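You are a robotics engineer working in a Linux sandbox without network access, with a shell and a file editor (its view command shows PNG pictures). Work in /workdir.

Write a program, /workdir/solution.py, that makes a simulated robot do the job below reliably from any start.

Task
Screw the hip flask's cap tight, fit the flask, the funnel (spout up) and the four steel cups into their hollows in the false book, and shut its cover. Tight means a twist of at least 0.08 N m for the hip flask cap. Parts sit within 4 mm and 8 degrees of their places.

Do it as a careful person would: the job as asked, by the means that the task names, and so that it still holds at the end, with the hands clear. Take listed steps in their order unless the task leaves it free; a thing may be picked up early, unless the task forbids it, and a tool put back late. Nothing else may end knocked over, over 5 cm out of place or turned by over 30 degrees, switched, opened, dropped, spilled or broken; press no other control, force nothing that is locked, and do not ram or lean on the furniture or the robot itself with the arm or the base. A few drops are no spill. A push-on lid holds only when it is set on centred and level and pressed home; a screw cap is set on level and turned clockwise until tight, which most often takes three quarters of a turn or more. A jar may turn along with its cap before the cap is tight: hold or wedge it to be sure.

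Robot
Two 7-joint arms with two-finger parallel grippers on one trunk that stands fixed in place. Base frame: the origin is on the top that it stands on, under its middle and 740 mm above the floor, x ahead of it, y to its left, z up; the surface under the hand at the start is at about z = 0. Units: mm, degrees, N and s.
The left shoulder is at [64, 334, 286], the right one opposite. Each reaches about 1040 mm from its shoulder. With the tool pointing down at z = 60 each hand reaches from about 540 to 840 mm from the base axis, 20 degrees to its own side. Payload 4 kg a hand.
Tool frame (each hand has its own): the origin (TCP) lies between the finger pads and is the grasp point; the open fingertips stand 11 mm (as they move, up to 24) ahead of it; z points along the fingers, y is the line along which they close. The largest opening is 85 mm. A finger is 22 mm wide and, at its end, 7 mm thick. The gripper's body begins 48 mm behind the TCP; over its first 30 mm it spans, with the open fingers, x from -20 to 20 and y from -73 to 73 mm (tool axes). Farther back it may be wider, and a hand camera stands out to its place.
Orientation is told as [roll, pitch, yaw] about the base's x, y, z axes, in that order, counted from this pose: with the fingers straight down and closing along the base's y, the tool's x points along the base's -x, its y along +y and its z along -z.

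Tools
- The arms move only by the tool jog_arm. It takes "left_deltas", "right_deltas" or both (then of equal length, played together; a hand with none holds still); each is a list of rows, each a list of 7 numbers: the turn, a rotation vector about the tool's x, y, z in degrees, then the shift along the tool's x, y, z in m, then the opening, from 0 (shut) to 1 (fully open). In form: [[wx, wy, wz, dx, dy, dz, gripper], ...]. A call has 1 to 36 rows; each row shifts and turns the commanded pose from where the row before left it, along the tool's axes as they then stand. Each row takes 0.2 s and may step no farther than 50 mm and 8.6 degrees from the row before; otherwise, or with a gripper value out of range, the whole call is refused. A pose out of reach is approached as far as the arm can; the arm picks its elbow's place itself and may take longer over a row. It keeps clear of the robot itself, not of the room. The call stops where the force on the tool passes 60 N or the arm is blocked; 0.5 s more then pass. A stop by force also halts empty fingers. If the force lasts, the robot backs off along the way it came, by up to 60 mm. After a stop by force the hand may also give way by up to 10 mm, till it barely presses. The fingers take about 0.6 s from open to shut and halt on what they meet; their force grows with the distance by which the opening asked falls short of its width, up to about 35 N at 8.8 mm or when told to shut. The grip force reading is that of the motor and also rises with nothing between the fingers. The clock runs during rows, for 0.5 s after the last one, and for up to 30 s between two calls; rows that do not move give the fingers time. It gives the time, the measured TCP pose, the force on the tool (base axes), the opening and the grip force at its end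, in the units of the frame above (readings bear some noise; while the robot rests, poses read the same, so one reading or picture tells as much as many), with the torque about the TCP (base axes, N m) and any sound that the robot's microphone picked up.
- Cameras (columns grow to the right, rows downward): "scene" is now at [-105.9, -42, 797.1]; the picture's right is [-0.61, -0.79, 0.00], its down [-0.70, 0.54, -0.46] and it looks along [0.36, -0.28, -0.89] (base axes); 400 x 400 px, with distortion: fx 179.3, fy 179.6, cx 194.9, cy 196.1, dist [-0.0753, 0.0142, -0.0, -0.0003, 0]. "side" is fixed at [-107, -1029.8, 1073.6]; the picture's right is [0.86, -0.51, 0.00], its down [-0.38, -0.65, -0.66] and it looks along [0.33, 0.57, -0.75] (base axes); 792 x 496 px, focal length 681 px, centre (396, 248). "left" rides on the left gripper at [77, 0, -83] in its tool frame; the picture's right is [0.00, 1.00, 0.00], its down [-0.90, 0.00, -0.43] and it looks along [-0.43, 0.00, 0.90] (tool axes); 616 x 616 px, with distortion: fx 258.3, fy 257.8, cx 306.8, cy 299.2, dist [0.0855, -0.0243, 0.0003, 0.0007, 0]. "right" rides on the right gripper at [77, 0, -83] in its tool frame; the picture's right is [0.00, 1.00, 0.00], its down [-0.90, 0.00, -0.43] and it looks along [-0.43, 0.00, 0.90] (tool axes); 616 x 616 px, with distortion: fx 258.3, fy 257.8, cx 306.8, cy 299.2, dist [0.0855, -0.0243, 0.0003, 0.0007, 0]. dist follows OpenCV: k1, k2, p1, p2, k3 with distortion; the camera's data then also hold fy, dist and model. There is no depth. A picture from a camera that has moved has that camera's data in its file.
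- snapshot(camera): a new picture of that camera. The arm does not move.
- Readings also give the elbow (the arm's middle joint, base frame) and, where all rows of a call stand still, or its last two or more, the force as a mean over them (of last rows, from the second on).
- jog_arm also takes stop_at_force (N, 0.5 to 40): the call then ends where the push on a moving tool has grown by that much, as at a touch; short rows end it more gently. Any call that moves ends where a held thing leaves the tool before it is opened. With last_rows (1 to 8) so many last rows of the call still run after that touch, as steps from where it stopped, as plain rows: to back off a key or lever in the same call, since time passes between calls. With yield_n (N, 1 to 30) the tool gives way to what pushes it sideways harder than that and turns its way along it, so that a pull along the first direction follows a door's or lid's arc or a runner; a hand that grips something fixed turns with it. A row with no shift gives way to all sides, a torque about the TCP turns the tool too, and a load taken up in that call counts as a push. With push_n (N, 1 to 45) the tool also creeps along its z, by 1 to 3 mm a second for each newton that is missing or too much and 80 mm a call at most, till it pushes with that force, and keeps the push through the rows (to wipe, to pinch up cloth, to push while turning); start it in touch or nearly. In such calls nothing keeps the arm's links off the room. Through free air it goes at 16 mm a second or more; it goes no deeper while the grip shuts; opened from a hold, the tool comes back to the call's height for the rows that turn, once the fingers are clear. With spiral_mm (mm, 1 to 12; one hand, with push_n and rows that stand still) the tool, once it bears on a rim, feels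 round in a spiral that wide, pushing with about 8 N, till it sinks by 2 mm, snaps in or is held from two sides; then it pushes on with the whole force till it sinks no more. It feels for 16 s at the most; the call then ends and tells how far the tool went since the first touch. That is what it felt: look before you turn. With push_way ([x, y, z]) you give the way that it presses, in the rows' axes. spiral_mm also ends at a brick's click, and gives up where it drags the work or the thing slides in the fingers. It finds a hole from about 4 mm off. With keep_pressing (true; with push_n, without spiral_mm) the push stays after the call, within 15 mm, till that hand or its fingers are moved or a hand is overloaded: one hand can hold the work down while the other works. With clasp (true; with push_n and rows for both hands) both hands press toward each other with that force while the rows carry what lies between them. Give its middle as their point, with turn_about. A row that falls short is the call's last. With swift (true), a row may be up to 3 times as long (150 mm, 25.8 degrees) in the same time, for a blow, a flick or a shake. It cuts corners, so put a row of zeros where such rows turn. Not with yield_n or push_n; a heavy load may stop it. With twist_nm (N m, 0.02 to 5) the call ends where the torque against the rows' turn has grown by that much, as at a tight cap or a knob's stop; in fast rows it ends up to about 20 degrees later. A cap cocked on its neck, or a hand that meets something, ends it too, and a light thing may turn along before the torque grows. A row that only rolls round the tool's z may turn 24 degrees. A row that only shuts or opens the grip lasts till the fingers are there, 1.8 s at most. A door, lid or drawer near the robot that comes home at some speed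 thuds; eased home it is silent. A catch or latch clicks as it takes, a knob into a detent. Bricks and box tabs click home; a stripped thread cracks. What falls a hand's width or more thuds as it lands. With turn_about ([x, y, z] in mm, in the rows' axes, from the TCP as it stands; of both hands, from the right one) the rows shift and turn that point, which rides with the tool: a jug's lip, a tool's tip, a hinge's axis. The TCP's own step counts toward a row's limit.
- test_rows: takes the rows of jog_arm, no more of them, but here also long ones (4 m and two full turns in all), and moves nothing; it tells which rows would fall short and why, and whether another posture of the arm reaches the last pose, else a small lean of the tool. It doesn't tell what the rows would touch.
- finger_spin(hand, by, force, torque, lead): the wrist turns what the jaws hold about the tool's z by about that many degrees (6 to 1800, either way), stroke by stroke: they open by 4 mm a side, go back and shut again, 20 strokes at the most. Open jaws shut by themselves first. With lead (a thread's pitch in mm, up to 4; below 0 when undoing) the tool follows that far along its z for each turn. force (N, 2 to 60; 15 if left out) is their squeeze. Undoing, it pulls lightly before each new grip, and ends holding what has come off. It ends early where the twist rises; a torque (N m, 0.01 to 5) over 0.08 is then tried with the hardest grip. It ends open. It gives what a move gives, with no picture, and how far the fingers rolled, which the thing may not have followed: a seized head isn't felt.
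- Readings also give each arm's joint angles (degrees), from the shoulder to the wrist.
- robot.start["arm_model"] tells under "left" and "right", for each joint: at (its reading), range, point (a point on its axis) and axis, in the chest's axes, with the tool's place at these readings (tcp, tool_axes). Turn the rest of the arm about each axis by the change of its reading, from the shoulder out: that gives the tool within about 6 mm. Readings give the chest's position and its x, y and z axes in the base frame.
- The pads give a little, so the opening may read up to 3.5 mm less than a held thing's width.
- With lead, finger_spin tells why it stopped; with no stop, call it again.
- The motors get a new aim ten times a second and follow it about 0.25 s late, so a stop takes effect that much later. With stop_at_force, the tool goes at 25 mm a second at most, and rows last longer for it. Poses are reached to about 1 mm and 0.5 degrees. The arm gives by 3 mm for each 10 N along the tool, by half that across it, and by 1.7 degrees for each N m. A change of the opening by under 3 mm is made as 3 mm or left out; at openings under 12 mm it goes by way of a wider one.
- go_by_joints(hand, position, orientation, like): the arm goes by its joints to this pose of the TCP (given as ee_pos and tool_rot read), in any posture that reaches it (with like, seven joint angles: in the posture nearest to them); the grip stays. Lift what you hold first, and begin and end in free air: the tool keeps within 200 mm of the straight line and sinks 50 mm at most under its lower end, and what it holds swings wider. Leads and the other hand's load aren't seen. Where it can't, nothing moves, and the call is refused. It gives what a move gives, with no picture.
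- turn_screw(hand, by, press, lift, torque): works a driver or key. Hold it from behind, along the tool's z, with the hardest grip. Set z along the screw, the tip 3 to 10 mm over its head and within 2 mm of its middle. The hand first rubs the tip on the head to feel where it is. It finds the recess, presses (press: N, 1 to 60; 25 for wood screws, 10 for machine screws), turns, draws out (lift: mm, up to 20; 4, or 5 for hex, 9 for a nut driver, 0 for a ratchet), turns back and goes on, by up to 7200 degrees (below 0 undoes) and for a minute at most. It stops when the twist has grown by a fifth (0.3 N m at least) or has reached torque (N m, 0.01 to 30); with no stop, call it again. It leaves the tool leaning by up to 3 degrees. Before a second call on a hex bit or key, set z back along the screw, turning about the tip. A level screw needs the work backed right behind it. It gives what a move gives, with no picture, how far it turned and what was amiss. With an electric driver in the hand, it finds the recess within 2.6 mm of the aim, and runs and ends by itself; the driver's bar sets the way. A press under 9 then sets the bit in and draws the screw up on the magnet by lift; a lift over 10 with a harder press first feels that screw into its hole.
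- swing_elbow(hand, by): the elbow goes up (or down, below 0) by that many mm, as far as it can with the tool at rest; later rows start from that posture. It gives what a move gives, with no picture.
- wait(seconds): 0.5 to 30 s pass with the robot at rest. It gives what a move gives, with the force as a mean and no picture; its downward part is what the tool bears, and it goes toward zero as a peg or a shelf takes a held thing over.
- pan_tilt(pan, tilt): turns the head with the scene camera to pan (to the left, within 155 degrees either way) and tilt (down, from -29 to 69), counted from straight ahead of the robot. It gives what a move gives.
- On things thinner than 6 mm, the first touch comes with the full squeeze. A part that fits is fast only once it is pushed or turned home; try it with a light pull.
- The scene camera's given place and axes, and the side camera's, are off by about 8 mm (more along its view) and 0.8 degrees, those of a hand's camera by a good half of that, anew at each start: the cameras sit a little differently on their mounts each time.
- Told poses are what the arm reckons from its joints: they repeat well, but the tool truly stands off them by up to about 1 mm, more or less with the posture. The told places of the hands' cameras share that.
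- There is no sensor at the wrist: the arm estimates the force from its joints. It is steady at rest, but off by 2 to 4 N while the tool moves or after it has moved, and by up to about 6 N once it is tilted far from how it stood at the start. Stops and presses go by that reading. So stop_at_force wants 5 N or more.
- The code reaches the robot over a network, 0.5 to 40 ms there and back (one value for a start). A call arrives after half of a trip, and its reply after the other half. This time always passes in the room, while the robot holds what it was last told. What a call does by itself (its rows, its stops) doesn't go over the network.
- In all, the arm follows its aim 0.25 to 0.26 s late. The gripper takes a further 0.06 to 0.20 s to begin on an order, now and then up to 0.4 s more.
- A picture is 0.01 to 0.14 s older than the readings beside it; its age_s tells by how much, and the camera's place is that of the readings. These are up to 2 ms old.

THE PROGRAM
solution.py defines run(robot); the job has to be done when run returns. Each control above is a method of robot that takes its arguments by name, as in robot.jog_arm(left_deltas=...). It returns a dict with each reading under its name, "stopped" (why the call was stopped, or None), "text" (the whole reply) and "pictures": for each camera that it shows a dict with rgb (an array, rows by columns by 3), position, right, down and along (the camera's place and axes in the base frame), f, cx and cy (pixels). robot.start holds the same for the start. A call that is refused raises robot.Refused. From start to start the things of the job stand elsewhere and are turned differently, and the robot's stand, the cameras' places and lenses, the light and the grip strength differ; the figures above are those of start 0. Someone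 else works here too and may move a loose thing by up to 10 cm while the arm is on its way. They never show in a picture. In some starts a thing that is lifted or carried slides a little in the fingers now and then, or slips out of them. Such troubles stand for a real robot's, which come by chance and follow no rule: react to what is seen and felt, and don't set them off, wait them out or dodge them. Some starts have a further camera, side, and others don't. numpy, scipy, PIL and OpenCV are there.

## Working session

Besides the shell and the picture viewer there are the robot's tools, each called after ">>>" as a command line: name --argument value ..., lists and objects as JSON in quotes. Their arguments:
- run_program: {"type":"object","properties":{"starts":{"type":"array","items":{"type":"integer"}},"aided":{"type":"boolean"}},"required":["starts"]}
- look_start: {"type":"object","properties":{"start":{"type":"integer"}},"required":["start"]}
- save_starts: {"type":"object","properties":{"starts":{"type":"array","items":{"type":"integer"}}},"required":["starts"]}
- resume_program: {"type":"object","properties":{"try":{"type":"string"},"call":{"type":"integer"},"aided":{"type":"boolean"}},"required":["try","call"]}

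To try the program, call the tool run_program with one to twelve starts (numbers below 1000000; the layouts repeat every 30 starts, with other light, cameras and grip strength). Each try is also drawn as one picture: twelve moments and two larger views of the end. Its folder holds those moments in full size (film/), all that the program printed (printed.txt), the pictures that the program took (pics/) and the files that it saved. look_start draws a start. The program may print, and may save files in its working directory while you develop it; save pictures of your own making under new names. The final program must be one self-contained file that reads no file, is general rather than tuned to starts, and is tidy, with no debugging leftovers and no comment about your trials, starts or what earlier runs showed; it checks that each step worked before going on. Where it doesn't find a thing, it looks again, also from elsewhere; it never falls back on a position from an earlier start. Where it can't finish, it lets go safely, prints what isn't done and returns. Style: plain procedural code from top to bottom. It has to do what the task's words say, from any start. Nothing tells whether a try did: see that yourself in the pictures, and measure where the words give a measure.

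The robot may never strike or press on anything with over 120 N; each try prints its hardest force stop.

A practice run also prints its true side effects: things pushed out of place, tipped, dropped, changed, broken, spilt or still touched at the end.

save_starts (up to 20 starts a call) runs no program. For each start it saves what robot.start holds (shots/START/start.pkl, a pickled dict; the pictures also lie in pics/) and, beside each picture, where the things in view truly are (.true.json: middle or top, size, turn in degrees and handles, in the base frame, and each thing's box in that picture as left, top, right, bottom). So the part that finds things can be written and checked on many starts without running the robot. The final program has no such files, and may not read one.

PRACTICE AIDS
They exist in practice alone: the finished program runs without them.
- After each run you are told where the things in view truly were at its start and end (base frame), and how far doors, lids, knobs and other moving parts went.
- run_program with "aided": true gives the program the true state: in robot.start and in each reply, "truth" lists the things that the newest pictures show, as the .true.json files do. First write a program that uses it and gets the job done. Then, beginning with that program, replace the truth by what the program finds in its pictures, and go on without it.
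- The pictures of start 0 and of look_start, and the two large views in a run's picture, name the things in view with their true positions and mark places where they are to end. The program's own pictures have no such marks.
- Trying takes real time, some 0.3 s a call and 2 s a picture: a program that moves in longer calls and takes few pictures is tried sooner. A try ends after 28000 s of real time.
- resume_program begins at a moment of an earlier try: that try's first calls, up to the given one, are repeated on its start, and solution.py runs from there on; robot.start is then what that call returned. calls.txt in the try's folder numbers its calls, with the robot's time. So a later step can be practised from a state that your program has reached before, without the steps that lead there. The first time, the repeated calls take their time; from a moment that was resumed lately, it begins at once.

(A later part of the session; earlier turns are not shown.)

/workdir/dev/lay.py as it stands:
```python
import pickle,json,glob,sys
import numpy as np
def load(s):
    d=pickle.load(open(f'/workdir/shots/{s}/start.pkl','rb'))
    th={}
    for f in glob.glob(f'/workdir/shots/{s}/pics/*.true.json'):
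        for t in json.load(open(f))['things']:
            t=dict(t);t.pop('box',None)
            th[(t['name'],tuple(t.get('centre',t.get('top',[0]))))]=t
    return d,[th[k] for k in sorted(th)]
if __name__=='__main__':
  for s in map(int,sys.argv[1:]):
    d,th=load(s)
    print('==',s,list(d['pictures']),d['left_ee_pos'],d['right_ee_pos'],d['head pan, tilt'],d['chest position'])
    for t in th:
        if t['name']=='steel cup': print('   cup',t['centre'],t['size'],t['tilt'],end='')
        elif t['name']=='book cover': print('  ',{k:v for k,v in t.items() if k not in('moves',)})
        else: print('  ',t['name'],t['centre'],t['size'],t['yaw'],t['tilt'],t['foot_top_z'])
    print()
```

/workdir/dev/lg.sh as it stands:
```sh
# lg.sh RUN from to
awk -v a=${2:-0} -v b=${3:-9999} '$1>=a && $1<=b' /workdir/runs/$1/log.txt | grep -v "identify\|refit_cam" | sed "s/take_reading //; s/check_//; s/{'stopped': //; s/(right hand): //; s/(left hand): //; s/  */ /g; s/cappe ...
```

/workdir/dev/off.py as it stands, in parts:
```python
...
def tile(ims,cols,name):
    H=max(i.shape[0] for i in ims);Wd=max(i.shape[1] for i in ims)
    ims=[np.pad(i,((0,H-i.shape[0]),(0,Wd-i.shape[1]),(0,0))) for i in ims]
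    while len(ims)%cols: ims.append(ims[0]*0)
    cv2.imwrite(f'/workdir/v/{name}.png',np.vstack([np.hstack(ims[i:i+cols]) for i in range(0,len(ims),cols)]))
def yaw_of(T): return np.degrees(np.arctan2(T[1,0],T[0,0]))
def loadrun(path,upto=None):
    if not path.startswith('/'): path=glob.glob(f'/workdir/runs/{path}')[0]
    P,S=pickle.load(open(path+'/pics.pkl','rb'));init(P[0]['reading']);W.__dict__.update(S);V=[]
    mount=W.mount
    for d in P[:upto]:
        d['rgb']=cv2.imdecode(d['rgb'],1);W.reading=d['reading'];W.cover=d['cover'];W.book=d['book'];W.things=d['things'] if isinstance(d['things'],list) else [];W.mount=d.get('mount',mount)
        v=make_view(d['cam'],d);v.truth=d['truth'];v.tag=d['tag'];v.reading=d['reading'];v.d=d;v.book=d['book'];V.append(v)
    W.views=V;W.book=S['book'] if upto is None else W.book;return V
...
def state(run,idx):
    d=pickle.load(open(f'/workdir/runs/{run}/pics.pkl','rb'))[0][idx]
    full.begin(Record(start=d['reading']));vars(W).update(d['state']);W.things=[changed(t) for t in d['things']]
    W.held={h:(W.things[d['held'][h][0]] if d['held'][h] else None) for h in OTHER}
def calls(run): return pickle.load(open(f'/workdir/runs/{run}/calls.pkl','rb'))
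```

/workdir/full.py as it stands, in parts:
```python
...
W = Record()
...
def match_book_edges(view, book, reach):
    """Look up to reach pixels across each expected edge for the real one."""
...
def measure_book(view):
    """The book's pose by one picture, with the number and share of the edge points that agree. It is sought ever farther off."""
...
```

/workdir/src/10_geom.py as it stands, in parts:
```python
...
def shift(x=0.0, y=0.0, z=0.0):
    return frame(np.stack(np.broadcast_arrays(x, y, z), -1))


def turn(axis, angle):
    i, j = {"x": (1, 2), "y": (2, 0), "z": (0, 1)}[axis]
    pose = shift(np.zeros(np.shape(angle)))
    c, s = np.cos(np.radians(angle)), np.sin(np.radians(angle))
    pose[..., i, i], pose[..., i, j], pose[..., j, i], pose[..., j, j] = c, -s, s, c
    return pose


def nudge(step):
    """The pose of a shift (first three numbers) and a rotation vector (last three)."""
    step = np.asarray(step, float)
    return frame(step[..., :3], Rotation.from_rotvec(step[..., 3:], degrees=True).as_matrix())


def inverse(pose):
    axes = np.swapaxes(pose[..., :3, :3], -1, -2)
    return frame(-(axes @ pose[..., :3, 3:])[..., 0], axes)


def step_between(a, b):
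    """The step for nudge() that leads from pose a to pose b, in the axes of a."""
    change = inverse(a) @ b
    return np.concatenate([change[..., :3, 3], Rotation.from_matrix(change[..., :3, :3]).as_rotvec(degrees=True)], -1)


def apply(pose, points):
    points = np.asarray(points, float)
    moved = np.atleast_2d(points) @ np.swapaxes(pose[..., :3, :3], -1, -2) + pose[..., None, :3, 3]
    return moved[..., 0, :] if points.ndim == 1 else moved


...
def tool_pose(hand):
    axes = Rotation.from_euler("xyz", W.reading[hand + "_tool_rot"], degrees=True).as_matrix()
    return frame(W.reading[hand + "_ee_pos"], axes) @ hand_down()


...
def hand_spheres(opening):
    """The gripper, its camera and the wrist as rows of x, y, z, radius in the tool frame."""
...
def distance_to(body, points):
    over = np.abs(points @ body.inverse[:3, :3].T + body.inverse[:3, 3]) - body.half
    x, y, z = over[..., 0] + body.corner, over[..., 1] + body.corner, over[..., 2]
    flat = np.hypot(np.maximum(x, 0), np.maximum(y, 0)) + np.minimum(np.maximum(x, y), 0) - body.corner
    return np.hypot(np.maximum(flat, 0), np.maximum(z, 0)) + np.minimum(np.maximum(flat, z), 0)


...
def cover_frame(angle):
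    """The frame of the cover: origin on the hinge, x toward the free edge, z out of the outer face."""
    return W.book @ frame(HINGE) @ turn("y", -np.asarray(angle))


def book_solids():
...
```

>>> run_program --starts '[120,121,122,123,124,125,126,127,128,129,130,131]' --aided true

```text
start 120: the program ran to its end; ended at 781 s after 487 calls; force stops 0; side effects: none; picture: runs/035_start120/film.png
truly, at the start (base frame, mm): false book middle [253.0, -363.0, 24.0], turned 132.0 degrees; hip flask middle [402.0, -581.0, 53.0], turned 138.0 degrees; small steel funnel middle [264.0, -544.0, 19.0], turned 124.0 degrees; steel cup middle [380.0, -655.0, 18.0], turned -179.0 degrees; steel cup middle [510.0, -587.0, 18.0], turned 32.0 degrees; steel cup middle [32.0, -166.0, 18.0], turned -54.0 degrees; steel cup middle [218.0, -184.0, 18.0], turned -63.0 degrees; hip flask cap middle [452.0, -644.0, 8.0], turned 30.0 degrees; book cover middle [365.0, -488.0, 94.0], turned to 150.0 degrees (shut 0.0, open 150.0)
truly, at the end (base frame, mm): false book middle [251.0, -359.0, 24.0], turned 130.0 degrees; hip flask middle [299.0, -358.0, 16.0], turned -49.0 degrees; small steel funnel middle [211.0, -431.0, 25.0], turned 179.0 degrees; steel cup middle [283.0, -271.0, 24.0], turned -175.0 degrees; steel cup middle [242.0, -307.0, 24.0], turned -48.0 degrees; steel cup middle [160.0, -377.0, 24.0], turned -51.0 degrees; steel cup middle [201.0, -342.0, 24.0], turned -97.0 degrees; hip flask cap middle [260.0, -391.0, 16.0], turned 131.0 degrees
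truly, parts that move: book cover turns from 0 (shut) to 150 (open) degrees: 150 at the start, -0 to 150 on the way, -0 at the end
At 589 s: the cup has slid in the fingers.
The job is done.
real 1059 sim 781.4 MB 389

start 121: the program ran to its end; ended at 854 s after 565 calls; force stops 0; side effects: none; picture: runs/035_start121/film.png
truly, at the start (base frame, mm): false book middle [263.0, -226.0, 24.0], turned -43.0 degrees; hip flask middle [300.0, -461.0, 53.0], turned 120.0 degrees; small steel funnel middle [458.0, -560.0, 19.0], turned -47.0 degrees; steel cup middle [448.0, -724.0, 18.0], turned 81.0 degrees; steel cup middle [343.0, -545.0, 18.0], turned -164.0 degrees; steel cup middle [-20.0, -225.0, 18.0], turned -172.0 degrees; steel cup middle [38.0, -149.0, 18.0], turned -93.0 degrees; hip flask cap middle [196.0, -526.0, 8.0], turned 129.0 degrees; book cover middle [140.0, -111.0, 94.0], turned to 150.0 degrees (shut 0.0, open 150.0)
truly, at the end (base frame, mm): false book middle [259.0, -224.0, 24.0], turned -45.0 degrees; hip flask middle [212.0, -230.0, 16.0], turned 135.0 degrees; small steel funnel middle [291.0, -149.0, 25.0], turned 44.0 degrees; steel cup middle [273.0, -276.0, 24.0], turned 36.0 degrees; steel cup middle [312.0, -237.0, 24.0], turned 152.0 degrees; steel cup middle [236.0, -314.0, 24.0], turned -113.0 degrees; steel cup middle [349.0, -200.0, 24.0], turned -33.0 degrees; hip flask cap middle [248.0, -194.0, 16.0], turned 135.0 degrees; book cover middle [259.0, -224.0, 49.0], turned to -0.0 degrees (shut 0.0, open 150.0)
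truly, parts that move: book cover turns from 0 (shut) to 150 (open) degrees: 150 at the start, -0 to 150 on the way, -0 at the end
At 225 s: the cap did not come to lie between the fingers.
At 599 s: the cup has slid in the fingers.
At 695 s: the cup does not go down into its place.
The job is done.
real 1091 sim 853.5 MB 392

start 122: the program ran to its end; ended at 536 s after 333 calls; force stops 0; side effects: none; picture: runs/035_start122/film.png
truly, at the start (base frame, mm): false book middle [252.0, -166.0, 24.0], turned -48.0 degrees; hip flask middle [275.0, -371.0, 53.0], turned -154.0 degrees; small steel funnel middle [222.0, -527.0, 19.0], turned 127.0 degrees; steel cup middle [357.0, -511.0, 18.0], turned 84.0 degrees; steel cup middle [374.0, -331.0, 18.0], turned -147.0 degrees; steel cup middle [-10.0, -210.0, 18.0], turned 1.0 degrees; hip flask cap middle [369.0, -435.0, 8.0], turned 154.0 degrees; book cover middle [138.0, -42.0, 94.0], turned to 150.0 degrees (shut 0.0, open 150.0)
truly, at the end (base frame, mm): false book middle [251.0, -167.0, 24.0], turned -48.0 degrees; hip flask middle [203.0, -170.0, 16.0], turned 132.0 degrees; small steel funnel middle [287.0, -93.0, 25.0], turned 87.0 degrees; steel cup middle [262.0, -219.0, 24.0], turned 9.0 degrees; steel cup middle [301.0, -182.0, 24.0], turned -90.0 degrees; steel cup middle [222.0, -255.0, 24.0], turned -63.0 degrees; hip flask cap middle [241.0, -136.0, 16.0], turned 132.0 degrees
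truly, parts that move: book cover turns from 0 (shut) to 150 (open) degrees: 150 at the start, -0 to 150 on the way, -0 at the end
At 341 s: the cup is not where it was.
The job is done.
real 761 sim 536.5 MB 311

start 123: the program ran to its end; ended at 496 s after 314 calls; force stops 0; side effects: none; picture: runs/035_start123/film.png
truly, at the start (base frame, mm): false book middle [351.0, -331.0, 24.0], turned -132.0 degrees; hip flask middle [683.0, -646.0, 53.0], turned 156.0 degrees; small steel funnel middle [533.0, -551.0, 19.0], turned 14.0 degrees; steel cup middle [254.0, -513.0, 18.0], turned -19.0 degrees; steel cup middle [357.0, -668.0, 18.0], turned 86.0 degrees; steel cup middle [177.0, -203.0, 18.0], turned -23.0 degrees; steel cup middle [173.0, -454.0, 18.0], turned -130.0 degrees; hip flask cap middle [438.0, -543.0, 8.0], turned -114.0 degrees; book cover middle [464.0, -206.0, 94.0], turned to 150.0 degrees (shut 0.0, open 150.0)
truly, at the end (base frame, mm): false book middle [350.0, -332.0, 24.0], turned -132.0 degrees; hip flask middle [344.0, -285.0, 16.0], turned 47.0 degrees; small steel funnel middle [426.0, -361.0, 25.0], turned 2.0 degrees; steel cup middle [301.0, -348.0, 24.0], turned 89.0 degrees; steel cup middle [339.0, -384.0, 24.0], turned 89.0 degrees; steel cup middle [380.0, -420.0, 24.0], turned -109.0 degrees; steel cup middle [260.0, -312.0, 24.0], turned -97.0 degrees; hip flask cap middle [381.0, -320.0, 16.0], turned -133.0 degrees
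truly, parts that move: book cover turns from 0 (shut) to 150 (open) degrees: 150 at the start, -0 to 150 on the way, -0 at the end
The job is done.
real 720 sim 495.7 MB 300

start 124: the program ran to its end; ended at 618 s after 408 calls; force stops 0; side effects: none; picture: runs/035_start124/film.png
truly, at the start (base frame, mm): false book middle [478.0, -371.0, 24.0], turned -4.0 degrees; hip flask middle [641.0, -434.0, 10.0], turned 136.0 degrees; small steel funnel middle [566.0, -788.0, 19.0], turned 42.0 degrees; steel cup middle [538.0, -557.0, 18.0], turned 179.0 degrees; steel cup middle [587.0, -494.0, 18.0], turned -16.0 degrees; steel cup middle [131.0, -440.0, 18.0], turned 81.0 degrees; steel cup middle [147.0, -301.0, 18.0], turned -158.0 degrees; hip flask cap middle [562.0, -678.0, 8.0], turned 64.0 degrees; book cover middle [310.0, -359.0, 94.0], turned to 150.0 degrees (shut 0.0, open 150.0)
truly, at the end (base frame, mm): false book middle [478.0, -371.0, 24.0], turned -4.0 degrees; hip flask middle [446.0, -405.0, 16.0], turned -3.0 degrees; small steel funnel middle [453.0, -293.0, 25.0], turned 83.0 degrees; steel cup middle [525.0, -347.0, 24.0], turned -110.0 degrees; steel cup middle [522.0, -400.0, 24.0], turned -16.0 degrees; steel cup middle [529.0, -293.0, 24.0], turned 33.0 degrees; steel cup middle [518.0, -455.0, 24.0], turned 17.0 degrees; hip flask cap middle [449.0, -354.0, 16.0], turned -3.0 degrees
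truly, parts that move: book cover turns from 0 (shut) to 150 (open) degrees: 150 at the start, -0 to 150 on the way, -0 at the end
At 129 s: the flask has slid in the fingers.
At 431 s: the cup did not come to lie between the fingers.
The job is done.
real 824 sim 618.0 MB 335

start 125: the program ran to its end; ended at 493 s after 306 calls; force stops 0; side effects: none; picture: runs/035_start125/film.png
truly, at the start (base frame, mm): false book middle [333.0, -263.0, 24.0], turned -152.0 degrees; hip flask middle [274.0, -496.0, 53.0], turned 73.0 degrees; small steel funnel middle [324.0, -612.0, 19.0], turned -169.0 degrees; steel cup middle [447.0, -592.0, 18.0], turned -32.0 degrees; steel cup middle [574.0, -619.0, 18.0], turned -121.0 degrees; steel cup middle [199.0, -49.0, 18.0], turned -155.0 degrees; steel cup middle [0.0, -128.0, 18.0], turned 76.0 degrees; hip flask cap middle [245.0, -565.0, 8.0], turned 116.0 degrees; book cover middle [481.0, -185.0, 94.0], turned to 150.0 degrees (shut 0.0, open 150.0)
truly, at the end (base frame, mm): false book middle [330.0, -264.0, 24.0], turned -153.0 degrees; hip flask middle [340.0, -217.0, 16.0], turned -153.0 degrees; small steel funnel middle [393.0, -318.0, 25.0], turned -172.0 degrees; steel cup middle [303.0, -308.0, 24.0], turned 145.0 degrees; steel cup middle [278.0, -260.0, 24.0], turned 26.0 degrees; steel cup middle [327.0, -357.0, 24.0], turned 153.0 degrees; steel cup middle [253.0, -212.0, 24.0], turned -17.0 degrees; hip flask cap middle [363.0, -262.0, 16.0], turned -153.0 degrees
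truly, parts that move: book cover turns from 0 (shut) to 150 (open) degrees: 150 at the start, -0 to 150 on the way, -0 at the end
The job is done.
real 725 sim 493.3 MB 304

start 126: the program ran to its end; ended at 674 s after 377 calls; force stops 0; side effects: none; picture: runs/035_start126/film.png
truly, at the start (base frame, mm): false book middle [412.0, -383.0, 24.0], turned -10.0 degrees; hip flask middle [543.0, -520.0, 53.0], turned 23.0 degrees; small steel funnel middle [576.0, -741.0, 19.0], turned 53.0 degrees; steel cup middle [474.0, -651.0, 18.0], turned 112.0 degrees; steel cup middle [625.0, -485.0, 18.0], turned -130.0 degrees; steel cup middle [158.0, -207.0, 18.0], turned -29.0 degrees; hip flask cap middle [338.0, -610.0, 8.0], turned 161.0 degrees; book cover middle [247.0, -353.0, 94.0], turned to 150.0 degrees (shut 0.0, open 150.0)
truly, at the end (base frame, mm): false book middle [413.0, -383.0, 24.0], turned -10.0 degrees; hip flask middle [376.0, -414.0, 16.0], turned 169.0 degrees; small steel funnel middle [397.0, -303.0, 25.0], turned -3.0 degrees; steel cup middle [463.0, -364.0, 24.0], turned -137.0 degrees; steel cup middle [452.0, -417.0, 24.0], turned -65.0 degrees; steel cup middle [444.0, -471.0, 24.0], turned 6.0 degrees; hip flask cap middle [385.0, -364.0, 16.0], turned 169.0 degrees
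truly, parts that move: book cover turns from 0 (shut) to 150 (open) degrees: 150 at the start, -0 to 150 on the way, -0 at the end
The job is done.
real 910 sim 673.7 MB 391

start 127: the program ran to its end; ended at 569 s after 356 calls; force stops 0; side effects: none; picture: runs/035_start127/film.png
truly, at the start (base frame, mm): false book middle [523.0, -479.0, 24.0], turned -18.0 degrees; hip flask middle [644.0, -656.0, 10.0], turned 69.0 degrees; small steel funnel middle [442.0, -734.0, 19.0], turned -126.0 degrees; steel cup middle [435.0, -619.0, 18.0], turned 51.0 degrees; steel cup middle [726.0, -597.0, 18.0], turned 35.0 degrees; steel cup middle [141.0, -508.0, 18.0], turned 130.0 degrees; steel cup middle [118.0, -255.0, 18.0], turned -142.0 degrees; hip flask cap middle [551.0, -755.0, 9.0], turned 84.0 degrees; book cover middle [363.0, -427.0, 94.0], turned to 150.0 degrees (shut 0.0, open 150.0)
truly, at the end (base frame, mm): false book middle [526.0, -479.0, 24.0], turned -17.0 degrees; hip flask middle [486.0, -505.0, 16.0], turned -17.0 degrees; small steel funnel middle [520.0, -398.0, 25.0], turned -143.0 degrees; steel cup middle [578.0, -466.0, 24.0], turned 125.0 degrees; steel cup middle [561.0, -518.0, 24.0], turned 63.0 degrees; steel cup middle [545.0, -570.0, 24.0], turned -97.0 degrees; steel cup middle [594.0, -415.0, 24.0], turned 20.0 degrees; hip flask cap middle [501.0, -457.0, 16.0], turned 163.0 degrees
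truly, parts that move: book cover turns from 0 (shut) to 150 (open) degrees: 150 at the start, -0 to 150 on the way, -0 at the end
The job is done.
real 781 sim 569.3 MB 320

start 128: the program ran to its end; ended at 498 s after 325 calls; force stops 0; side effects: none; picture: runs/035_start128/film.png
truly, at the start (base frame, mm): false book middle [250.0, -574.0, 24.0], turned -107.0 degrees; hip flask middle [44.0, -589.0, 53.0], turned -128.0 degrees; small steel funnel middle [309.0, -793.0, 19.0], turned 122.0 degrees; steel cup middle [116.0, -757.0, 18.0], turned 95.0 degrees; steel cup middle [24.0, -899.0, 18.0], turned 90.0 degrees; steel cup middle [26.0, -412.0, 18.0], turned 162.0 degrees; steel cup middle [9.0, -171.0, 18.0], turned 178.0 degrees; hip flask cap middle [209.0, -855.0, 8.0], turned -145.0 degrees; book cover middle [299.0, -413.0, 94.0], turned to 150.0 degrees (shut 0.0, open 150.0)
truly, at the end (base frame, mm): false book middle [249.0, -574.0, 24.0], turned -107.0 degrees; hip flask middle [223.0, -535.0, 16.0], turned 73.0 degrees; small steel funnel middle [330.0, -567.0, 25.0], turned 105.0 degrees; steel cup middle [261.0, -626.0, 24.0], turned 154.0 degrees; steel cup middle [210.0, -611.0, 24.0], turned 163.0 degrees; steel cup middle [313.0, -641.0, 24.0], turned 129.0 degrees; steel cup middle [159.0, -595.0, 24.0], turned -140.0 degrees; hip flask cap middle [272.0, -550.0, 16.0], turned -107.0 degrees
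truly, parts that move: book cover turns from 0 (shut) to 150 (open) degrees: 150 at the start, -0 to 150 on the way, -0 at the end
At 357 s: the cup did not come to lie between the fingers.
The job is done.
real 651 sim 498.0 MB 311

start 129: the program ran to its end; ended at 540 s after 331 calls; force stops 0; side effects: none; picture: runs/035_start129/film.png
truly, at the start (base frame, mm): false book middle [387.0, -287.0, 24.0], turned -77.0 degrees; hip flask middle [272.0, -589.0, 53.0], turned 12.0 degrees; small steel funnel middle [363.0, -573.0, 19.0], turned -133.0 degrees; steel cup middle [285.0, -454.0, 18.0], turned -139.0 degrees; steel cup middle [483.0, -530.0, 18.0], turned 156.0 degrees; steel cup middle [158.0, -81.0, 18.0], turned 53.0 degrees; steel cup middle [31.0, -206.0, 18.0], turned 104.0 degrees; hip flask cap middle [373.0, -664.0, 8.0], turned -16.0 degrees; book cover middle [349.0, -123.0, 94.0], turned to 150.0 degrees (shut 0.0, open 150.0)
truly, at the end (base frame, mm): false book middle [388.0, -290.0, 24.0], turned -77.0 degrees; hip flask middle [345.0, -269.0, 16.0], turned -77.0 degrees; small steel funnel middle [456.0, -244.0, 25.0], turned -60.0 degrees; steel cup middle [372.0, -342.0, 24.0], turned -137.0 degrees; steel cup middle [425.0, -330.0, 24.0], turned -177.0 degrees; steel cup middle [477.0, -317.0, 24.0], turned -41.0 degrees; steel cup middle [320.0, -352.0, 24.0], turned 100.0 degrees; hip flask cap middle [394.0, -258.0, 16.0], turned 103.0 degrees
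truly, parts that move: book cover turns from 0 (shut) to 150 (open) degrees: 150 at the start, -0 to 150 on the way, -0 at the end
The job is done.
real 742 sim 539.6 MB 328

start 130: the program ran to its end; ended at 553 s after 337 calls; force stops 0; side effects: none; picture: runs/035_start130/film.png
truly, at the start (base frame, mm): false book middle [292.0, -217.0, 24.0], turned 110.0 degrees; hip flask middle [397.0, -597.0, 53.0], turned -56.0 degrees; small steel funnel middle [159.0, -384.0, 19.0], turned 112.0 degrees; steel cup middle [358.0, -516.0, 18.0], turned -39.0 degrees; steel cup middle [224.0, -448.0, 18.0], turned -7.0 degrees; steel cup middle [-84.0, -234.0, 18.0], turned -54.0 degrees; steel cup middle [222.0, -38.0, 18.0], turned -57.0 degrees; hip flask cap middle [355.0, -633.0, 8.0], turned 22.0 degrees; book cover middle [349.0, -375.0, 94.0], turned to 150.0 degrees (shut 0.0, open 150.0)
truly, at the end (base frame, mm): false book middle [291.0, -214.0, 24.0], turned 109.0 degrees; hip flask middle [335.0, -230.0, 16.0], turned 109.0 degrees; small steel funnel middle [229.0, -267.0, 25.0], turned 87.0 degrees; steel cup middle [353.0, -144.0, 24.0], turned 10.0 degrees; steel cup middle [200.0, -197.0, 24.0], turned 41.0 degrees; steel cup middle [301.0, -161.0, 24.0], turned 13.0 degrees; steel cup middle [250.0, -179.0, 24.0], turned -22.0 degrees; hip flask cap middle [287.0, -246.0, 16.0], turned -71.0 degrees
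truly, parts that move: book cover turns from 0 (shut) to 150 (open) degrees: 150 at the start, -0 to 150 on the way, -0 at the end
The job is done.
real 787 sim 552.7 MB 306

start 131: the program ran to its end; ended at 671 s after 437 calls; force stops 0; side effects: none; picture: runs/035_start131/film.png
truly, at the start (base frame, mm): false book middle [328.0, -314.0, 24.0], turned 64.0 degrees; hip flask middle [417.0, -562.0, 53.0], turned -84.0 degrees; small steel funnel middle [609.0, -590.0, 19.0], turned -18.0 degrees; steel cup middle [353.0, -662.0, 18.0], turned 170.0 degrees; steel cup middle [587.0, -485.0, 18.0], turned 98.0 degrees; steel cup middle [125.0, -189.0, 18.0], turned -125.0 degrees; hip flask cap middle [462.0, -407.0, 8.0], turned -24.0 degrees; book cover middle [255.0, -465.0, 94.0], turned to 150.0 degrees (shut 0.0, open 150.0)
truly, at the end (base frame, mm): false book middle [330.0, -312.0, 24.0], turned 63.0 degrees; hip flask middle [350.0, -355.0, 16.0], turned -117.0 degrees; small steel funnel middle [248.0, -305.0, 25.0], turned -141.0 degrees; steel cup middle [326.0, -259.0, 24.0], turned -37.0 degrees; steel cup middle [375.0, -283.0, 24.0], turned 56.0 degrees; steel cup middle [423.0, -306.0, 24.0], turned -131.0 degrees; steel cup middle [278.0, -235.0, 24.0], turned -128.0 degrees; hip flask cap middle [305.0, -333.0, 16.0], turned -117.0 degrees
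truly, parts that move: book cover turns from 0 (shut) to 150 (open) degrees: 150 at the start, -0 to 150 on the way, -0 at the end
At 420 s: the cup has slipped out of the fingers.
At 460 s: the cup has slipped out of the fingers.
The job is done.
real 899 sim 671.1 MB 394
```

```bash
cd /workdir && cp full.py dev/full_035.py && cat > dev/tight.sh <<'E'
for r in /workdir/runs/$1_*; do echo -n "${r##*start}: "; grep "set_cap_on z\|tighten_cap \[" $r/log.txt | tail -2 | python3 -c "
import sys,re
o=[]
for l in sys.stdin:
    v=eval(l[l.index('['):l.index(']')+1])
    o.append((round((v[1][1]-v[0][1])%360),v[1][0]-v[0][0]) if len(v)==2 else None)
print(o,end='; ')"; done; echo
E
sh dev/tight.sh 035; sh dev/lg.sh 035_start121 195 232 150; echo; sh dev/lg.sh 035_start121 580 700 130 | grep -v "go_by\|swing_el"; echo; sh dev/lg.sh 035_start124 415 432 150; echo; sh dev/lg.sh 035_start128 340 358 150
```

```text
120: [(139, 71.0), (139, 50.0)]; 121: [(305, 70.0), (305, 50.0)]; 122: [(13, 70.0), (13, 50.0)]; 123: [(241, 72.0), (241, 51.0)]; 124: [(321, 70.0), (322, 50.0)]; 125: [(275, 71.0), (276, 51.0)]; 126: [(90, 70.0), (88, 50.0)]; 127: [(264, 70.0), (266, 51.0)]; 128: [(208, 71.0), (209, 51.0)]; 129: [(146, 72.0), (145, 50.0)]; 130: [(179, 70.0), (179, 51.0)]; 131: [(40, 70.0), (40, 51.0)]; 
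200.1 swing_elbow right -> 201.3
204.2 find_things missing [] pics 33 (6s)
217.4 resting cap [0.84, 0.85] err[ 0.4 -0.5 -0.5] tilt 0/0 
225.4 start_cap TROUBLE the cap did not come to lie between the fingers [0.84, 0.85]
225.4 back_off 

580.4 detour 3 [-45. 0.1 100.3 0. 79.5 -90. ] [-96.8 34.1 100.4 -4.1 30.8 11.5] 
589.8 resting cup [0.65, 0.61] err[-0.4 0.1 0.5] tilt 0/0 
596.9 take left cup tilt 15 w 36.8
598.6 held 0.62 w36.8 [-1.9 1. 2.4 -3.5] err[-1.1 2.2 -2.7] tilt 4/1 pic68 
598.6 set_down TROUBLE the cup has slid in the fingers [0.58, 0.62]
599.5 back_off 
599.5 PLAN cup [ -20 -218 56] left tilt 15 w37 cost 31 cover 150 final False to [ 471 -134 0] 
599.5 detour 4 [-97.1 36.4 97. -3.9 31.9 11. ] [-53. 42.7 86. 15.6 36.1 -34.7] 
609.9 held 0.62 w36.8 [-0.8 0.6 0.1 -4.2] err[-1.5 0.8 0.1] tilt 3/4 pic69 
612.4 held 0.59 w36.8 [-0.7 0.6 -0.2 -3.1] err[-1.5 1.4 0.6] tilt 1/5 pic70 
615.1 left [470.3, -133.5, 48.2] 'row 8 FORCE'} 
620.1 resting cup [0.68, 0.68] err[-0.3 0.3 0.5] tilt 0/0 
620.1 set_down left [ 471 -134 0] (25s)
620.1 PLAN cup [ 472 -135 0] left tilt 0 w37 cost 5 cover 150 final True to [ 351 -197 6] 
624.5 resting cup [0.45, 0.56] err[-0.5 0.1 0.5] tilt 0/0 
631.5 take left cup tilt 0 w 36.8
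633.2 held 0.64 w36.8 [ 0.8 0.6 1.3 -1.7] err[-1.1 -0.1 -0.5] tilt 2/0 pic73 
636.4 held 0.58 w36.8 [ 0.4 0.3 1. -0. ] err[-0.4 -0.2 -0. ] tilt 2/2 pic74 
638.9 held 0.52 w36.8 [ 0.2 0.4 1.4 -0.2] err[-1.3 -0.1 -0.5] tilt 0/0 pic75 
642.3 left [351.1, -201.9, 66.6] 'row 4 FORCE'} 
645.0 left [352.0, -201.7, 67.6] 'row 3 FORCE'} 
650.0 left [350.4, -202.4, 66.4] 'row 4 FORCE'} 
650.7 held 0.47 w36.8 [ 0. 0.3 1. -0.1] err[-0.9 -0.7 -0.1] tilt 1/1 pic76 
651.8 held 0.50 w36.8 [0.1 0.5 1.3 0.3] err[-0.9 -0.2 -0.8] tilt 1/1 pic77 
656.1 left [351.6, -203.3, 69.2] 'row 4 FORCE'} 
660.8 left [351.7, -204.9, 69.9] 'row 3 FORCE'} 
666.3 left [352.3, -201.9, 66.5] 'row 4 FORCE'} 
667.8 held 0.50 w36.8 [0. 0.3 1.2 0.3] err[-0.8 -0.2 -0.5] tilt 1/0 pic78 
668.9 held 0.48 w36.8 [-0.1 0.3 1. 0.4] err[-1. -0.1 -0.4] tilt 1/1 pic79 
671.1 left [354.7, -202.9, 69.6] 'row 3 FORCE'} 
675.4 left [349.4, -202.5, 65.9] 'row 4 FORCE'} 
680.0 left [354.7, -205.2, 69.7] 'row 3 FORCE'} 
684.6 left [353.8, -202.1, 69.7] 'row 3 FORCE'} 
689.2 left [350.6, -205.0, 69.6] 'row 3 FORCE'} 
694.1 left [350.6, -201.4, 65.6] 'row 4 FORCE'} 
695.0 set_down TROUBLE the cup does not go down into its place [0.62, 0.48]
696.4 back_off 
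696.4 PLAN cup [ 349 -201 61] left tilt 0 w37 cost 30 cover 150 final False to [436 -99 0] 

418.3 set_down right [ 525 -346 6] (17s)
418.3 PLAN cup [ 587 -493 0] right tilt 0 w37 cost 3 cover 150 final True to [ 522 -400 6] 
422.0 resting cup [0.59, 0.55] err[-0.2 0.2 0.5] tilt 0/0 
430.6 back_off 

347.4 swing_elbow right -> 349.6
349.6 resting cup [0.81, 0.72] err[ 0.1 -0.2 0.5] tilt 0/0 
357.4 back_off 
```

```bash
cd /workdir/dev && grep refit ../runs/035_start121/log.txt; cat > i5.py <<'E'
from off import *
V=loadrun('035_start121')
for i,v in enumerate(V):
    if 62<=i<=88:
        W.mount=v.d['mount'];W.book=v.book;W.cover=v.cover
        b=[(t['centre'][:2],t['yaw']) for t in v.truth if t['name'].endswith('book')]
        n=match_book_edges(v,W.book,2)[3]
        if n>40:
            m=measure_book(v);print(i,v.name,v.reading['time'],v.tag[0],b,'belief',W.book[:2,3],round(yaw_of(W.book),1),'fit',m[0][:2,3],round(yaw_of(m[0]),1),m[1],round(m[2],2),'hollow',apply(m[0],(47,81,0))[:2],[t['centre'] for t in v.truth if t['name']=='steel cup' and t['centre'][2]>30])
tile([V[i].rgb[130:470,140:480,::-1] for i in (75,77,79)],3,'a')
E
python3 i5.py; sh lg.sh 035_start121 696 760 130 | grep -v "go_by\|swing_el"
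```

```text
15.8 refit_camera right [-0.7 -7.8 -2.3 -0.5 -0.1  0.4] 
63.1 refit_camera right [-1.3 -7.2 -1.9 -0.5  0.   0.1] 
204.2 refit_camera right [-1.5 -7.  -2.  -0.5  0.   0. ] 
229.9 refit_camera right [-1.5 -7.  -2.  -0.5  0.   0. ] 
434.9 refit_camera left [ 5.4  4.8 -5.4 -0.1  0.3  0.1] 
62 right 536.6 line_up [([263.0, -226.0], -43.0)] belief [ 262.3 -225. ] -43.1 fit [ 262.6 -225.3] -43.1 149 0.86 hollow [ 352.3 -198.4] [[315.0, -238.0, 43.0]]
65 right 562.2 line_up [([263.0, -226.0], -43.0)] belief [ 262.3 -225. ] -43.1 fit [ 262.2 -225.4] -43.1 198 0.93 hollow [ 351.8 -198.4] [[279.0, -277.0, 78.0]]
66 right 564.8 line_up [([263.0, -226.0], -43.0)] belief [ 262.3 -225. ] -43.1 fit [ 262.3 -225.2] -43.1 144 0.9 hollow [ 351.9 -198.1] [[279.0, -277.0, 41.0]]
74 left 636.4 line_up [([259.0, -224.0], -45.0)] belief [ 262.3 -225. ] -43.1 fit [ 257.8 -223.3] -44.6 87 0.92 hollow [ 348.1 -198.7] [[353.0, -198.0, 80.0]]
75 left 638.9 line_up [([259.0, -224.0], -45.0)] belief [ 262.3 -225. ] -43.1 fit [ 260.8 -226.7] -44.7 40 0.6 hollow [ 351.2 -202.2] [[353.0, -198.0, 42.0]]
76 left 650.7 line_up [([259.0, -224.0], -45.0)] belief [ 260.8 -226.7] -44.7 fit [ 261.5 -227.1] -44.7 41 0.58 hollow [ 351.9 -202.6] [[351.0, -202.0, 40.0]]
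77 left 651.8 line_up [([259.0, -224.0], -45.0)] belief [ 260.8 -226.7] -44.7 fit [ 262.1 -227.7] -44.7 44 0.58 hollow [ 352.4 -203.2] [[352.0, -201.0, 43.0]]
78 left 667.8 line_up [([259.0, -224.0], -45.0)] belief [ 260.8 -226.7] -44.7 fit [ 262.3 -227.8] -44.7 39 0.56 hollow [ 352.7 -203.3] [[353.0, -202.0, 39.0]]
79 left 668.9 line_up [([259.0, -224.0], -45.0)] belief [ 260.8 -226.7] -44.7 fit [ 261.9 -227.6] -44.7 40 0.58 hollow [ 352.3 -203.1] [[352.0, -201.0, 42.0]]
85 left 722.8 line_up [([259.0, -224.0], -45.0)] belief [ 260.8 -226.7] -44.7 fit [ 257.7 -223.4] -44.7 94 0.86 hollow [ 348.1 -198.9] [[238.0, -317.0, 80.0]]
86 left 725.3 line_up [([259.0, -224.0], -45.0)] belief [ 257.7 -223.4] -44.7 fit [ 257.8 -223.7] -44.7 75 0.74 hollow [ 348.2 -199.2] [[238.0, -317.0, 42.0]]
87 left 759.4 swing_cover [([259.0, -224.0], -45.0)] belief [ 257.7 -223.4] -44.7 fit [ 258.  -223.1] -44.9 233 0.91 hollow [ 348.5 -198.9] []
88 left 761.6 swing_cover [([259.0, -224.0], -45.0)] belief [ 257.7 -223.4] -44.7 fit [ 257.8 -223.5] -44.8 187 0.88 hollow [ 348.2 -199.1] []
696.4 back_off 
696.4 PLAN cup [ 349 -201 61] left tilt 0 w37 cost 30 cover 150 final False to [436 -99 0] 
700.8 held 0.65 w36.8 [ 0.7 0.2 1.4 -1.6] err[-0.7 0.1 -0.7] tilt 2/0 pic80 
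703.2 held 0.60 w36.8 [ 0.6 -0. 1.3 -1. ] err[-0.7 0.1 -0.2] tilt 0/2 pic81 
705.8 left [436.4, -99.1, 48.6] 'row 8 FORCE'} 
709.6 resting cup [0.47, 0.47] err[-0.6 0.4 0.5] tilt 0/0 
709.6 set_down left [436 -99 0] (15s)
709.6 PLAN cup [436 -98 0] left tilt 0 w37 cost 5 cover 150 final True to [ 237 -317 6] 
712.2 resting cup [0.44, 0.47] err[-0.6 0.4 0.5] tilt 0/0 
717.0 take left cup tilt 0 w 36.8
718.7 held 0.65 w36.8 [ 0.3 0. 0.8 -0.8] err[-0.8 0.1 -0.7] tilt 1/0 pic84 
722.8 held 0.56 w36.8 [ 0.2 0. 0.3 -0.4] err[-1. -0.8 -0.2] tilt 1/1 pic85 
725.3 held 0.50 w36.8 [-0.1 0.2 0.6 -0.1] err[-0.9 -0.5 -0.5] tilt 1/1 pic86 
731.7 set_down left [ 237 -317 6] (14s)
731.7 PLAN cup [ 38 -148 0] left tilt 0 w37 cost 24 cover 91 final True to [ 348 -198 6] 
759.4 cover_angle 91.75 0.71 
```

View /workdir/v/a.png

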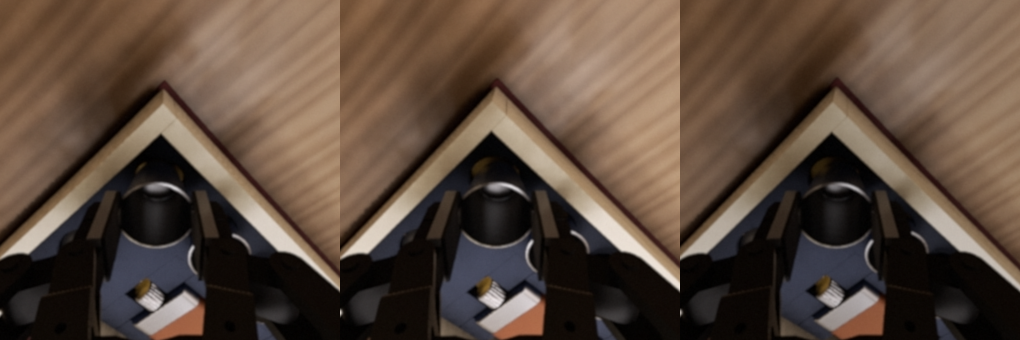

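```bash
cd /workdir/dev && cat bm.py; python3 bm.py '035_*' | cut -c1-200 | head -50
```

```text
# when does the book move?
from off import *
for run in sorted(glob.glob('/workdir/runs/'+sys.argv[1])):
    run=run.split('/')[-1]
    try: C=calls(run)
    except FileNotFoundError: continue
    L=[l.split() for l in open(f'/workdir/runs/{run}/log.txt')];last=None;out=[]
    sw=[float(l[0]) for l in L if l[1]=='swing_cover']
    for n,name,o,h in C:
        b=[t for t in o.get('truth') or [] if t['name']=='false book']
        if not b: continue
        c=np.array(b[0]['centre'][:2])
        if last is not None and length(c-last)>1.5:
            if not any(0<s-o['time']<25 for s in sw): out.append(f"{o['time']}:{c-last}{[x for x in h.values() if x]}")
            last=c
        if last is None: last=c
    if out: print(run,*out)
035_start120 679.7:[-1.  2.][] 716.2:[-2.  3.][]
035_start121 593.0:[-2.  2.][] 598.6:[-2.  0.]['cup']
035_start125 414.2:[-2. -1.][]
035_start127 487.7:[2. 0.][]
035_start129 460.8:[ 1. -3.][]
035_start130 503.7:[-1.  3.][]
035_start131 527.1:[1. 2.][]
```

```bash
cd /workdir/dev && cat > i6.py <<'E'
from off import *
def show(run,a,b,h):
    print(run)
    for n,name,o,hh in calls(run):
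        if a<o['time']<b:
            B=[t for t in o.get('truth') or [] if t['name']=='false book'];cv=[t for t in o.get('truth') or [] if 'cover' in t['name']]
            if not B: continue
            W.reading=o;T=tool_pose(h);F=shift(*B[0]['centre'][:2])@turn('z',B[0]['yaw']);L=inverse(F)@T
            print(' ',n,name[:3],o['time'],B[0]['centre'],B[0]['yaw'],'tcp',L[:3,3],'y',L[:2,1],'z',L[:3,2],'w',o[h+'_width'],'F',o[h+'_wrist_force'])
for s in sys.argv[1:]:
    r,a,b,h=s.split(',');show('035_start'+r,float(a),float(b),h)
E
python3 i6.py 121,585,600,left 120,672,683,right 120,708,719,right 129,454,463,right
```

```text
035_start121
  343 go_ 586.0 [263.0, -226.0, 24.0] -43.0 tcp [-166.5  -15.6  272.3] y [-0.3 -0.9] z [ 0.2 -0.2 -1. ] w 51.3 F [0.9, 1.0, 0.2]
  344 go_ 588.3 [263.0, -226.0, 24.0] -43.0 tcp [-219.3 -143.7  249.1] y [-0.9 -0.5] z [ 0.2 -0.3 -0.9] w 51.3 F [1.8, 0.5, 0.2]
  345 go_ 589.8 [263.0, -226.0, 24.0] -43.0 tcp [-218.2 -173.3  115. ] y [-0.9 -0.5] z [ 0.1 -0.2 -1. ] w 51.3 F [0.0, 2.1, 0.9]
  348 jog 591.1 [263.0, -226.0, 24.0] -43.0 tcp [-214.  -182.5   78.4] y [-0.9 -0.5] z [ 0.1 -0.2 -1. ] w 51.3 F [2.1, 3.0, 0.0]
  349 jog 593.0 [261.0, -224.0, 30.0] -43.0 tcp [-206.1 -191.2   50.2] y [-0.9 -0.5] z [ 0.1 -0.2 -1. ] w 51.3 F [-0.1, 0.5, 5.8]
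  350 jog 593.9 [262.0, -224.0, 30.0] -43.0 tcp [-206.7 -191.8   50. ] y [-0.9 -0.5] z [ 0.1 -0.2 -1. ] w 51.3 F [0.1, 0.5, 5.9]
  351 jog 594.8 [261.0, -224.0, 31.0] -43.0 tcp [-206.3 -191.    48.7] y [-0.9 -0.5] z [ 0.1 -0.2 -1. ] w 51.3 F [-1.7, 1.5, 6.7]
  352 jog 595.8 [261.0, -224.0, 31.0] -43.0 tcp [-206.5 -190.8   48. ] y [-0.9 -0.5] z [ 0.1 -0.2 -1. ] w 51.3 F [-2.7, -1.0, 4.3]
  353 jog 596.9 [261.0, -224.0, 31.0] -43.0 tcp [-206.2 -190.6   48.1] y [-0.9 -0.5] z [ 0.1 -0.2 -1. ] w 36.8 F [-2.6, -1.1, 5.2]
  354 jog 598.6 [259.0, -224.0, 24.0] -45.0 tcp [-198.6 -193.   100.4] y [-0.9 -0.5] z [ 0.1 -0.2 -1. ] w 36.8 F [0.1, 1.6, -2.7]
  356 jog 599.5 [259.0, -224.0, 24.0] -45.0 tcp [-198.8 -192.8  107.3] y [-0.9 -0.5] z [ 0.1 -0.2 -1. ] w 36.8 F [-0.7, 1.3, -1.7]
035_start120
  417 jog 672.4 [253.0, -363.0, 24.0] 132.0 tcp [138.5 430.3 339.9] y [ 0. -1.] z [-0. -0. -1.] w 42.2 F [-1.5, 1.6, 0.1]
  418 jog 673.1 [253.0, -362.0, 24.0] 132.0 tcp [137.7 430.9 339.9] y [ 0. -1.] z [-0. -0. -1.] w 42.2 F [-1.5, 1.5, 0.1]
  419 jog 674.1 [253.0, -362.0, 24.0] 132.0 tcp [137.7 430.9 339.9] y [ 0. -1.] z [-0. -0. -1.] w 42.2 F [-1.6, 1.6, 0.2]
  420 jog 675.0 [253.0, -362.0, 24.0] 132.0 tcp [137.7 430.9 339.9] y [ 0. -1.] z [-0. -0. -1.] w 42.2 F [-1.4, 1.7, 0.3]
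  421 jog 676.9 [253.0, -362.0, 24.0] 132.0 tcp [137.7 430.9 339.8] y [ 0. -1.] z [-0. -0. -1.] w 42.2 F [-1.5, 1.5, 0.1]
  422 jog 678.5 [252.0, -362.0, 24.0] 131.0 tcp [129.5 432.5 339.9] y [ 0.1 -1. ] z [-0. -0. -1.] w 42.2 F [-1.4, 1.7, 0.1]
  423 jog 679.7 [252.0, -361.0, 24.0] 131.0 tcp [128.8 433.2 339.8] y [ 0.1 -1. ] z [-0. -0. -1.] w 42.2 F [-1.4, 1.5, 0.1]
  424 jog 681.0 [252.0, -361.0, 24.0] 131.0 tcp [128.8 433.2 339.9] y [ 0.1 -1. ] z [-0. -0. -1.] w 42.2 F [-1.5, 1.7, 0.2]
  425 jog 682.6 [252.0, -361.0, 24.0] 131.0 tcp [128.8 433.2 339.9] y [ 0.1 -1. ] z [-0. -0. -1.] w 42.2 F [-1.4, 1.5, 0.2]
035_start120
  445 jog 710.0 [252.0, -361.0, 24.0] 131.0 tcp [128.8 433.2 339.9] y [ 0.1 -1. ] z [-0. -0. -1.] w 42.2 F [-1.3, 1.5, 0.3]
  447 jog 711.2 [252.0, -361.0, 24.0] 131.0 tcp [128.8 433.2 339.9] y [ 0.1 -1. ] z [-0. -0. -1.] w 42.2 F [-1.3, 1.5, 0.3]
  448 jog 712.2 [252.0, -361.0, 24.0] 131.0 tcp [128.8 433.2 339.9] y [ 0.1 -1. ] z [-0. -0. -1.] w 42.2 F [-1.3, 1.4, 0.2]
  449 jog 713.1 [252.0, -361.0, 24.0] 131.0 tcp [128.8 433.2 339.9] y [ 0.1 -1. ] z [-0. -0. -1.] w 42.2 F [-1.3, 1.5, 0.2]
  450 jog 715.0 [252.0, -361.0, 24.0] 131.0 tcp [128.8 433.2 339.9] y [ 0.1 -1. ] z [-0. -0. -1.] w 42.2 F [-1.2, 1.6, 0.2]
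  451 jog 716.2 [250.0, -358.0, 24.0] 130.0 tcp [117.6 435.7 339.9] y [ 0.1 -1. ] z [-0. -0. -1.] w 42.2 F [-1.3, 1.5, 0.1]
  452 jog 717.3 [250.0, -358.0, 24.0] 130.0 tcp [117.6 435.7 339.9] y [ 0.1 -1. ] z [-0. -0. -1.] w 42.2 F [-1.4, 1.5, 0.2]
  453 jog 718.6 [250.0, -358.0, 24.0] 130.0 tcp [117.6 435.7 339.8] y [ 0.1 -1. ] z [-0. -0. -1.] w 42.2 F [-1.3, 1.4, 0.2]
035_start129
  273 jog 454.6 [387.0, -288.0, 24.0] -77.0 tcp [44.  86.8 72.2] y [1. 0.] z [ 0.  -0.3 -1. ] w 36.5 F [-0.7, 2.7, 0.1]
  275 jog 455.8 [387.0, -288.0, 24.0] -77.0 tcp [44.6 85.1 69.5] y [1. 0.] z [ 0.  -0.2 -1. ] w 36.5 F [-1.4, 2.4, -0.3]
  276 jog 456.8 [387.0, -288.0, 24.0] -77.0 tcp [44.9 85.1 68.1] y [1. 0.] z [ 0.  -0.2 -1. ] w 36.5 F [-1.4, 2.7, 0.2]
  277 jog 457.7 [387.0, -288.0, 24.0] -77.0 tcp [44.8 85.2 69.2] y [1. 0.] z [ 0.  -0.2 -1. ] w 36.5 F [-1.3, 2.5, -0.2]
  278 jog 459.7 [388.0, -288.0, 24.0] -77.0 tcp [44.1 83.6 54.6] y [1. 0.] z [ 0.  -0.2 -1. ] w 36.5 F [0.3, 3.3, 1.6]
  279 jog 460.8 [388.0, -290.0, 24.0] -77.0 tcp [41.5 84.1 54.2] y [1. 0.] z [ 0.  -0.2 -1. ] w 42.6 F [0.4, 2.2, -0.1]
  280 jog 461.9 [388.0, -290.0, 24.0] -77.0 tcp [41.1 88.6 73.9] y [1. 0.] z [ 0.  -0.2 -1. ] w 42.6 F [-0.2, 1.1, -1.6]
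```

```bash
cd /workdir/dev && cat > i1.py <<'E'
from off import *
C=calls('035_start121')
state('035_start121',67)
print(W.book[:3,3],yaw_of(W.book),W.cover)
cov=book_solids()[-1]
O={n:o for n,name,o,h in C}
W.reading=O[348];A=tool_pose('left');W.reading=O[349];B=tool_pose('left')
print(O[348]['left_elbow'],O[349]['left_elbow'],O[349]['left_joint angles'],O[348]['left_wrist_torque'],O[349]['left_wrist_torque'],O[351]['left_wrist_torque'],[ (t['centre'],t.get('yaw')) for o in (O[348],O[349],O[351]) for t in o['truth'] if 'cover' in t['name']])
for s in (0,.3,.6,1):
    T=A@nudge(s*step_between(A,B));S=hand_spheres(51.3);c=apply(T,S[:,:3]);d=distance_to(cov,c)-S[:,3]
    i=np.argsort(d)[:2]
    print(s,[(S[j].round().tolist(),float(round(d[j],1)),apply(inverse(cover_frame(W.cover)),c[j]).round().tolist()) for j in i])
    print('  edge in tool',apply(inverse(T)@cover_frame(150),[(x,-122,-2) for x in (60,100,140,180)]).round().tolist())
E
python3 i1.py; python3 i6.py 120,675,682,left 120,713,718,left
```

```text
[ 262.3 -225.     0. ] -43.093599563250216 150.0
[37.1, 68.0, 613.9] [30.9, 45.9, 595.1] [96.8, 42.7, -0.4, 98.8, -3.7, 24.0, 10.8] [-0.3, 0.14, 0.0] [0.24, -0.2, 0.05] [0.12, -0.39, 0.17] [([140.0, -111.0, 94.0], None), ([135.0, -106.0, 88.0], None), ([134.0, -106.0, 88.0], None)]
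0 [([-14.0, -20.0, -82.0, 20.0], 14.3, [157.0, -143.0, -30.0]), ([0.0, 0.0, -112.0, 43.0], 17.0, [187.0, -157.0, -51.0])]
  edge in tool [[-19.0, -92.0, -8.0], [-29.0, -61.0, -31.0], [-40.0, -31.0, -55.0], [-51.0, -0.0, -78.0]]
0.3 [([-14.0, -20.0, -82.0, 20.0], 11.4, [152.0, -146.0, -24.0]), ([0.0, 0.0, -112.0, 43.0], 13.4, [181.0, -160.0, -44.0])]
  edge in tool [[-19.0, -92.0, -16.0], [-30.0, -61.0, -40.0], [-41.0, -31.0, -63.0], [-51.0, -0.0, -87.0]]
0.6 [([-14.0, -20.0, -82.0, 20.0], 10.0, [147.0, -148.0, -17.0]), ([0.0, 0.0, -112.0, 43.0], 10.9, [176.0, -163.0, -38.0])]
  edge in tool [[-20.0, -92.0, -25.0], [-31.0, -61.0, -49.0], [-42.0, -31.0, -72.0], [-52.0, -0.0, -96.0]]
1 [([0.0, 0.0, -112.0, 43.0], 9.0, [168.0, -167.0, -29.0]), ([-14.0, -20.0, -82.0, 20.0], 10.6, [139.0, -152.0, -9.0])]
  edge in tool [[-21.0, -92.0, -37.0], [-32.0, -61.0, -60.0], [-43.0, -31.0, -84.0], [-54.0, -0.0, -108.0]]
035_start120
  421 jog 676.9 [253.0, -362.0, 24.0] 132.0 tcp [45.  25.2 56.1] y [1. 0.] z [-0.   0.3 -1. ] w 36.9 F [2.3, -2.3, -0.8]
  422 jog 678.5 [252.0, -362.0, 24.0] 131.0 tcp [41.5 25.2 57.4] y [1. 0.] z [-0.   0.3 -1. ] w 42.2 F [3.8, -2.7, 0.3]
  423 jog 679.7 [252.0, -361.0, 24.0] 131.0 tcp [42.8 21.4 76.2] y [1. 0.] z [-0.   0.3 -1. ] w 42.6 F [1.5, 0.4, -1.2]
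  424 jog 681.0 [252.0, -361.0, 24.0] 131.0 tcp [ 43.2   8.  125.1] y [1. 0.] z [-0.   0.3 -1. ] w 42.6 F [0.6, -2.7, -2.8]
035_start120
  449 jog 713.1 [252.0, -361.0, 24.0] 131.0 tcp [45.9 78.  68.5] y [-1.   0.3] z [ 0.   0.2 -1. ] w 36.9 F [0.7, -1.2, -0.3]
  450 jog 715.0 [252.0, -361.0, 24.0] 131.0 tcp [44.4 78.4 58.8] y [-1.   0.3] z [ 0.1  0.2 -1. ] w 36.9 F [1.2, -1.6, -0.7]
  451 jog 716.2 [250.0, -358.0, 24.0] 130.0 tcp [39.3 79.8 58.8] y [-1.   0.2] z [ 0.   0.2 -1. ] w 42.6 F [1.7, 0.9, -2.2]
  452 jog 717.3 [250.0, -358.0, 24.0] 130.0 tcp [37.9 74.6 78.9] y [-1.   0.2] z [ 0.   0.2 -1. ] w 42.6 F [0.5, -1.4, -2.8]
```

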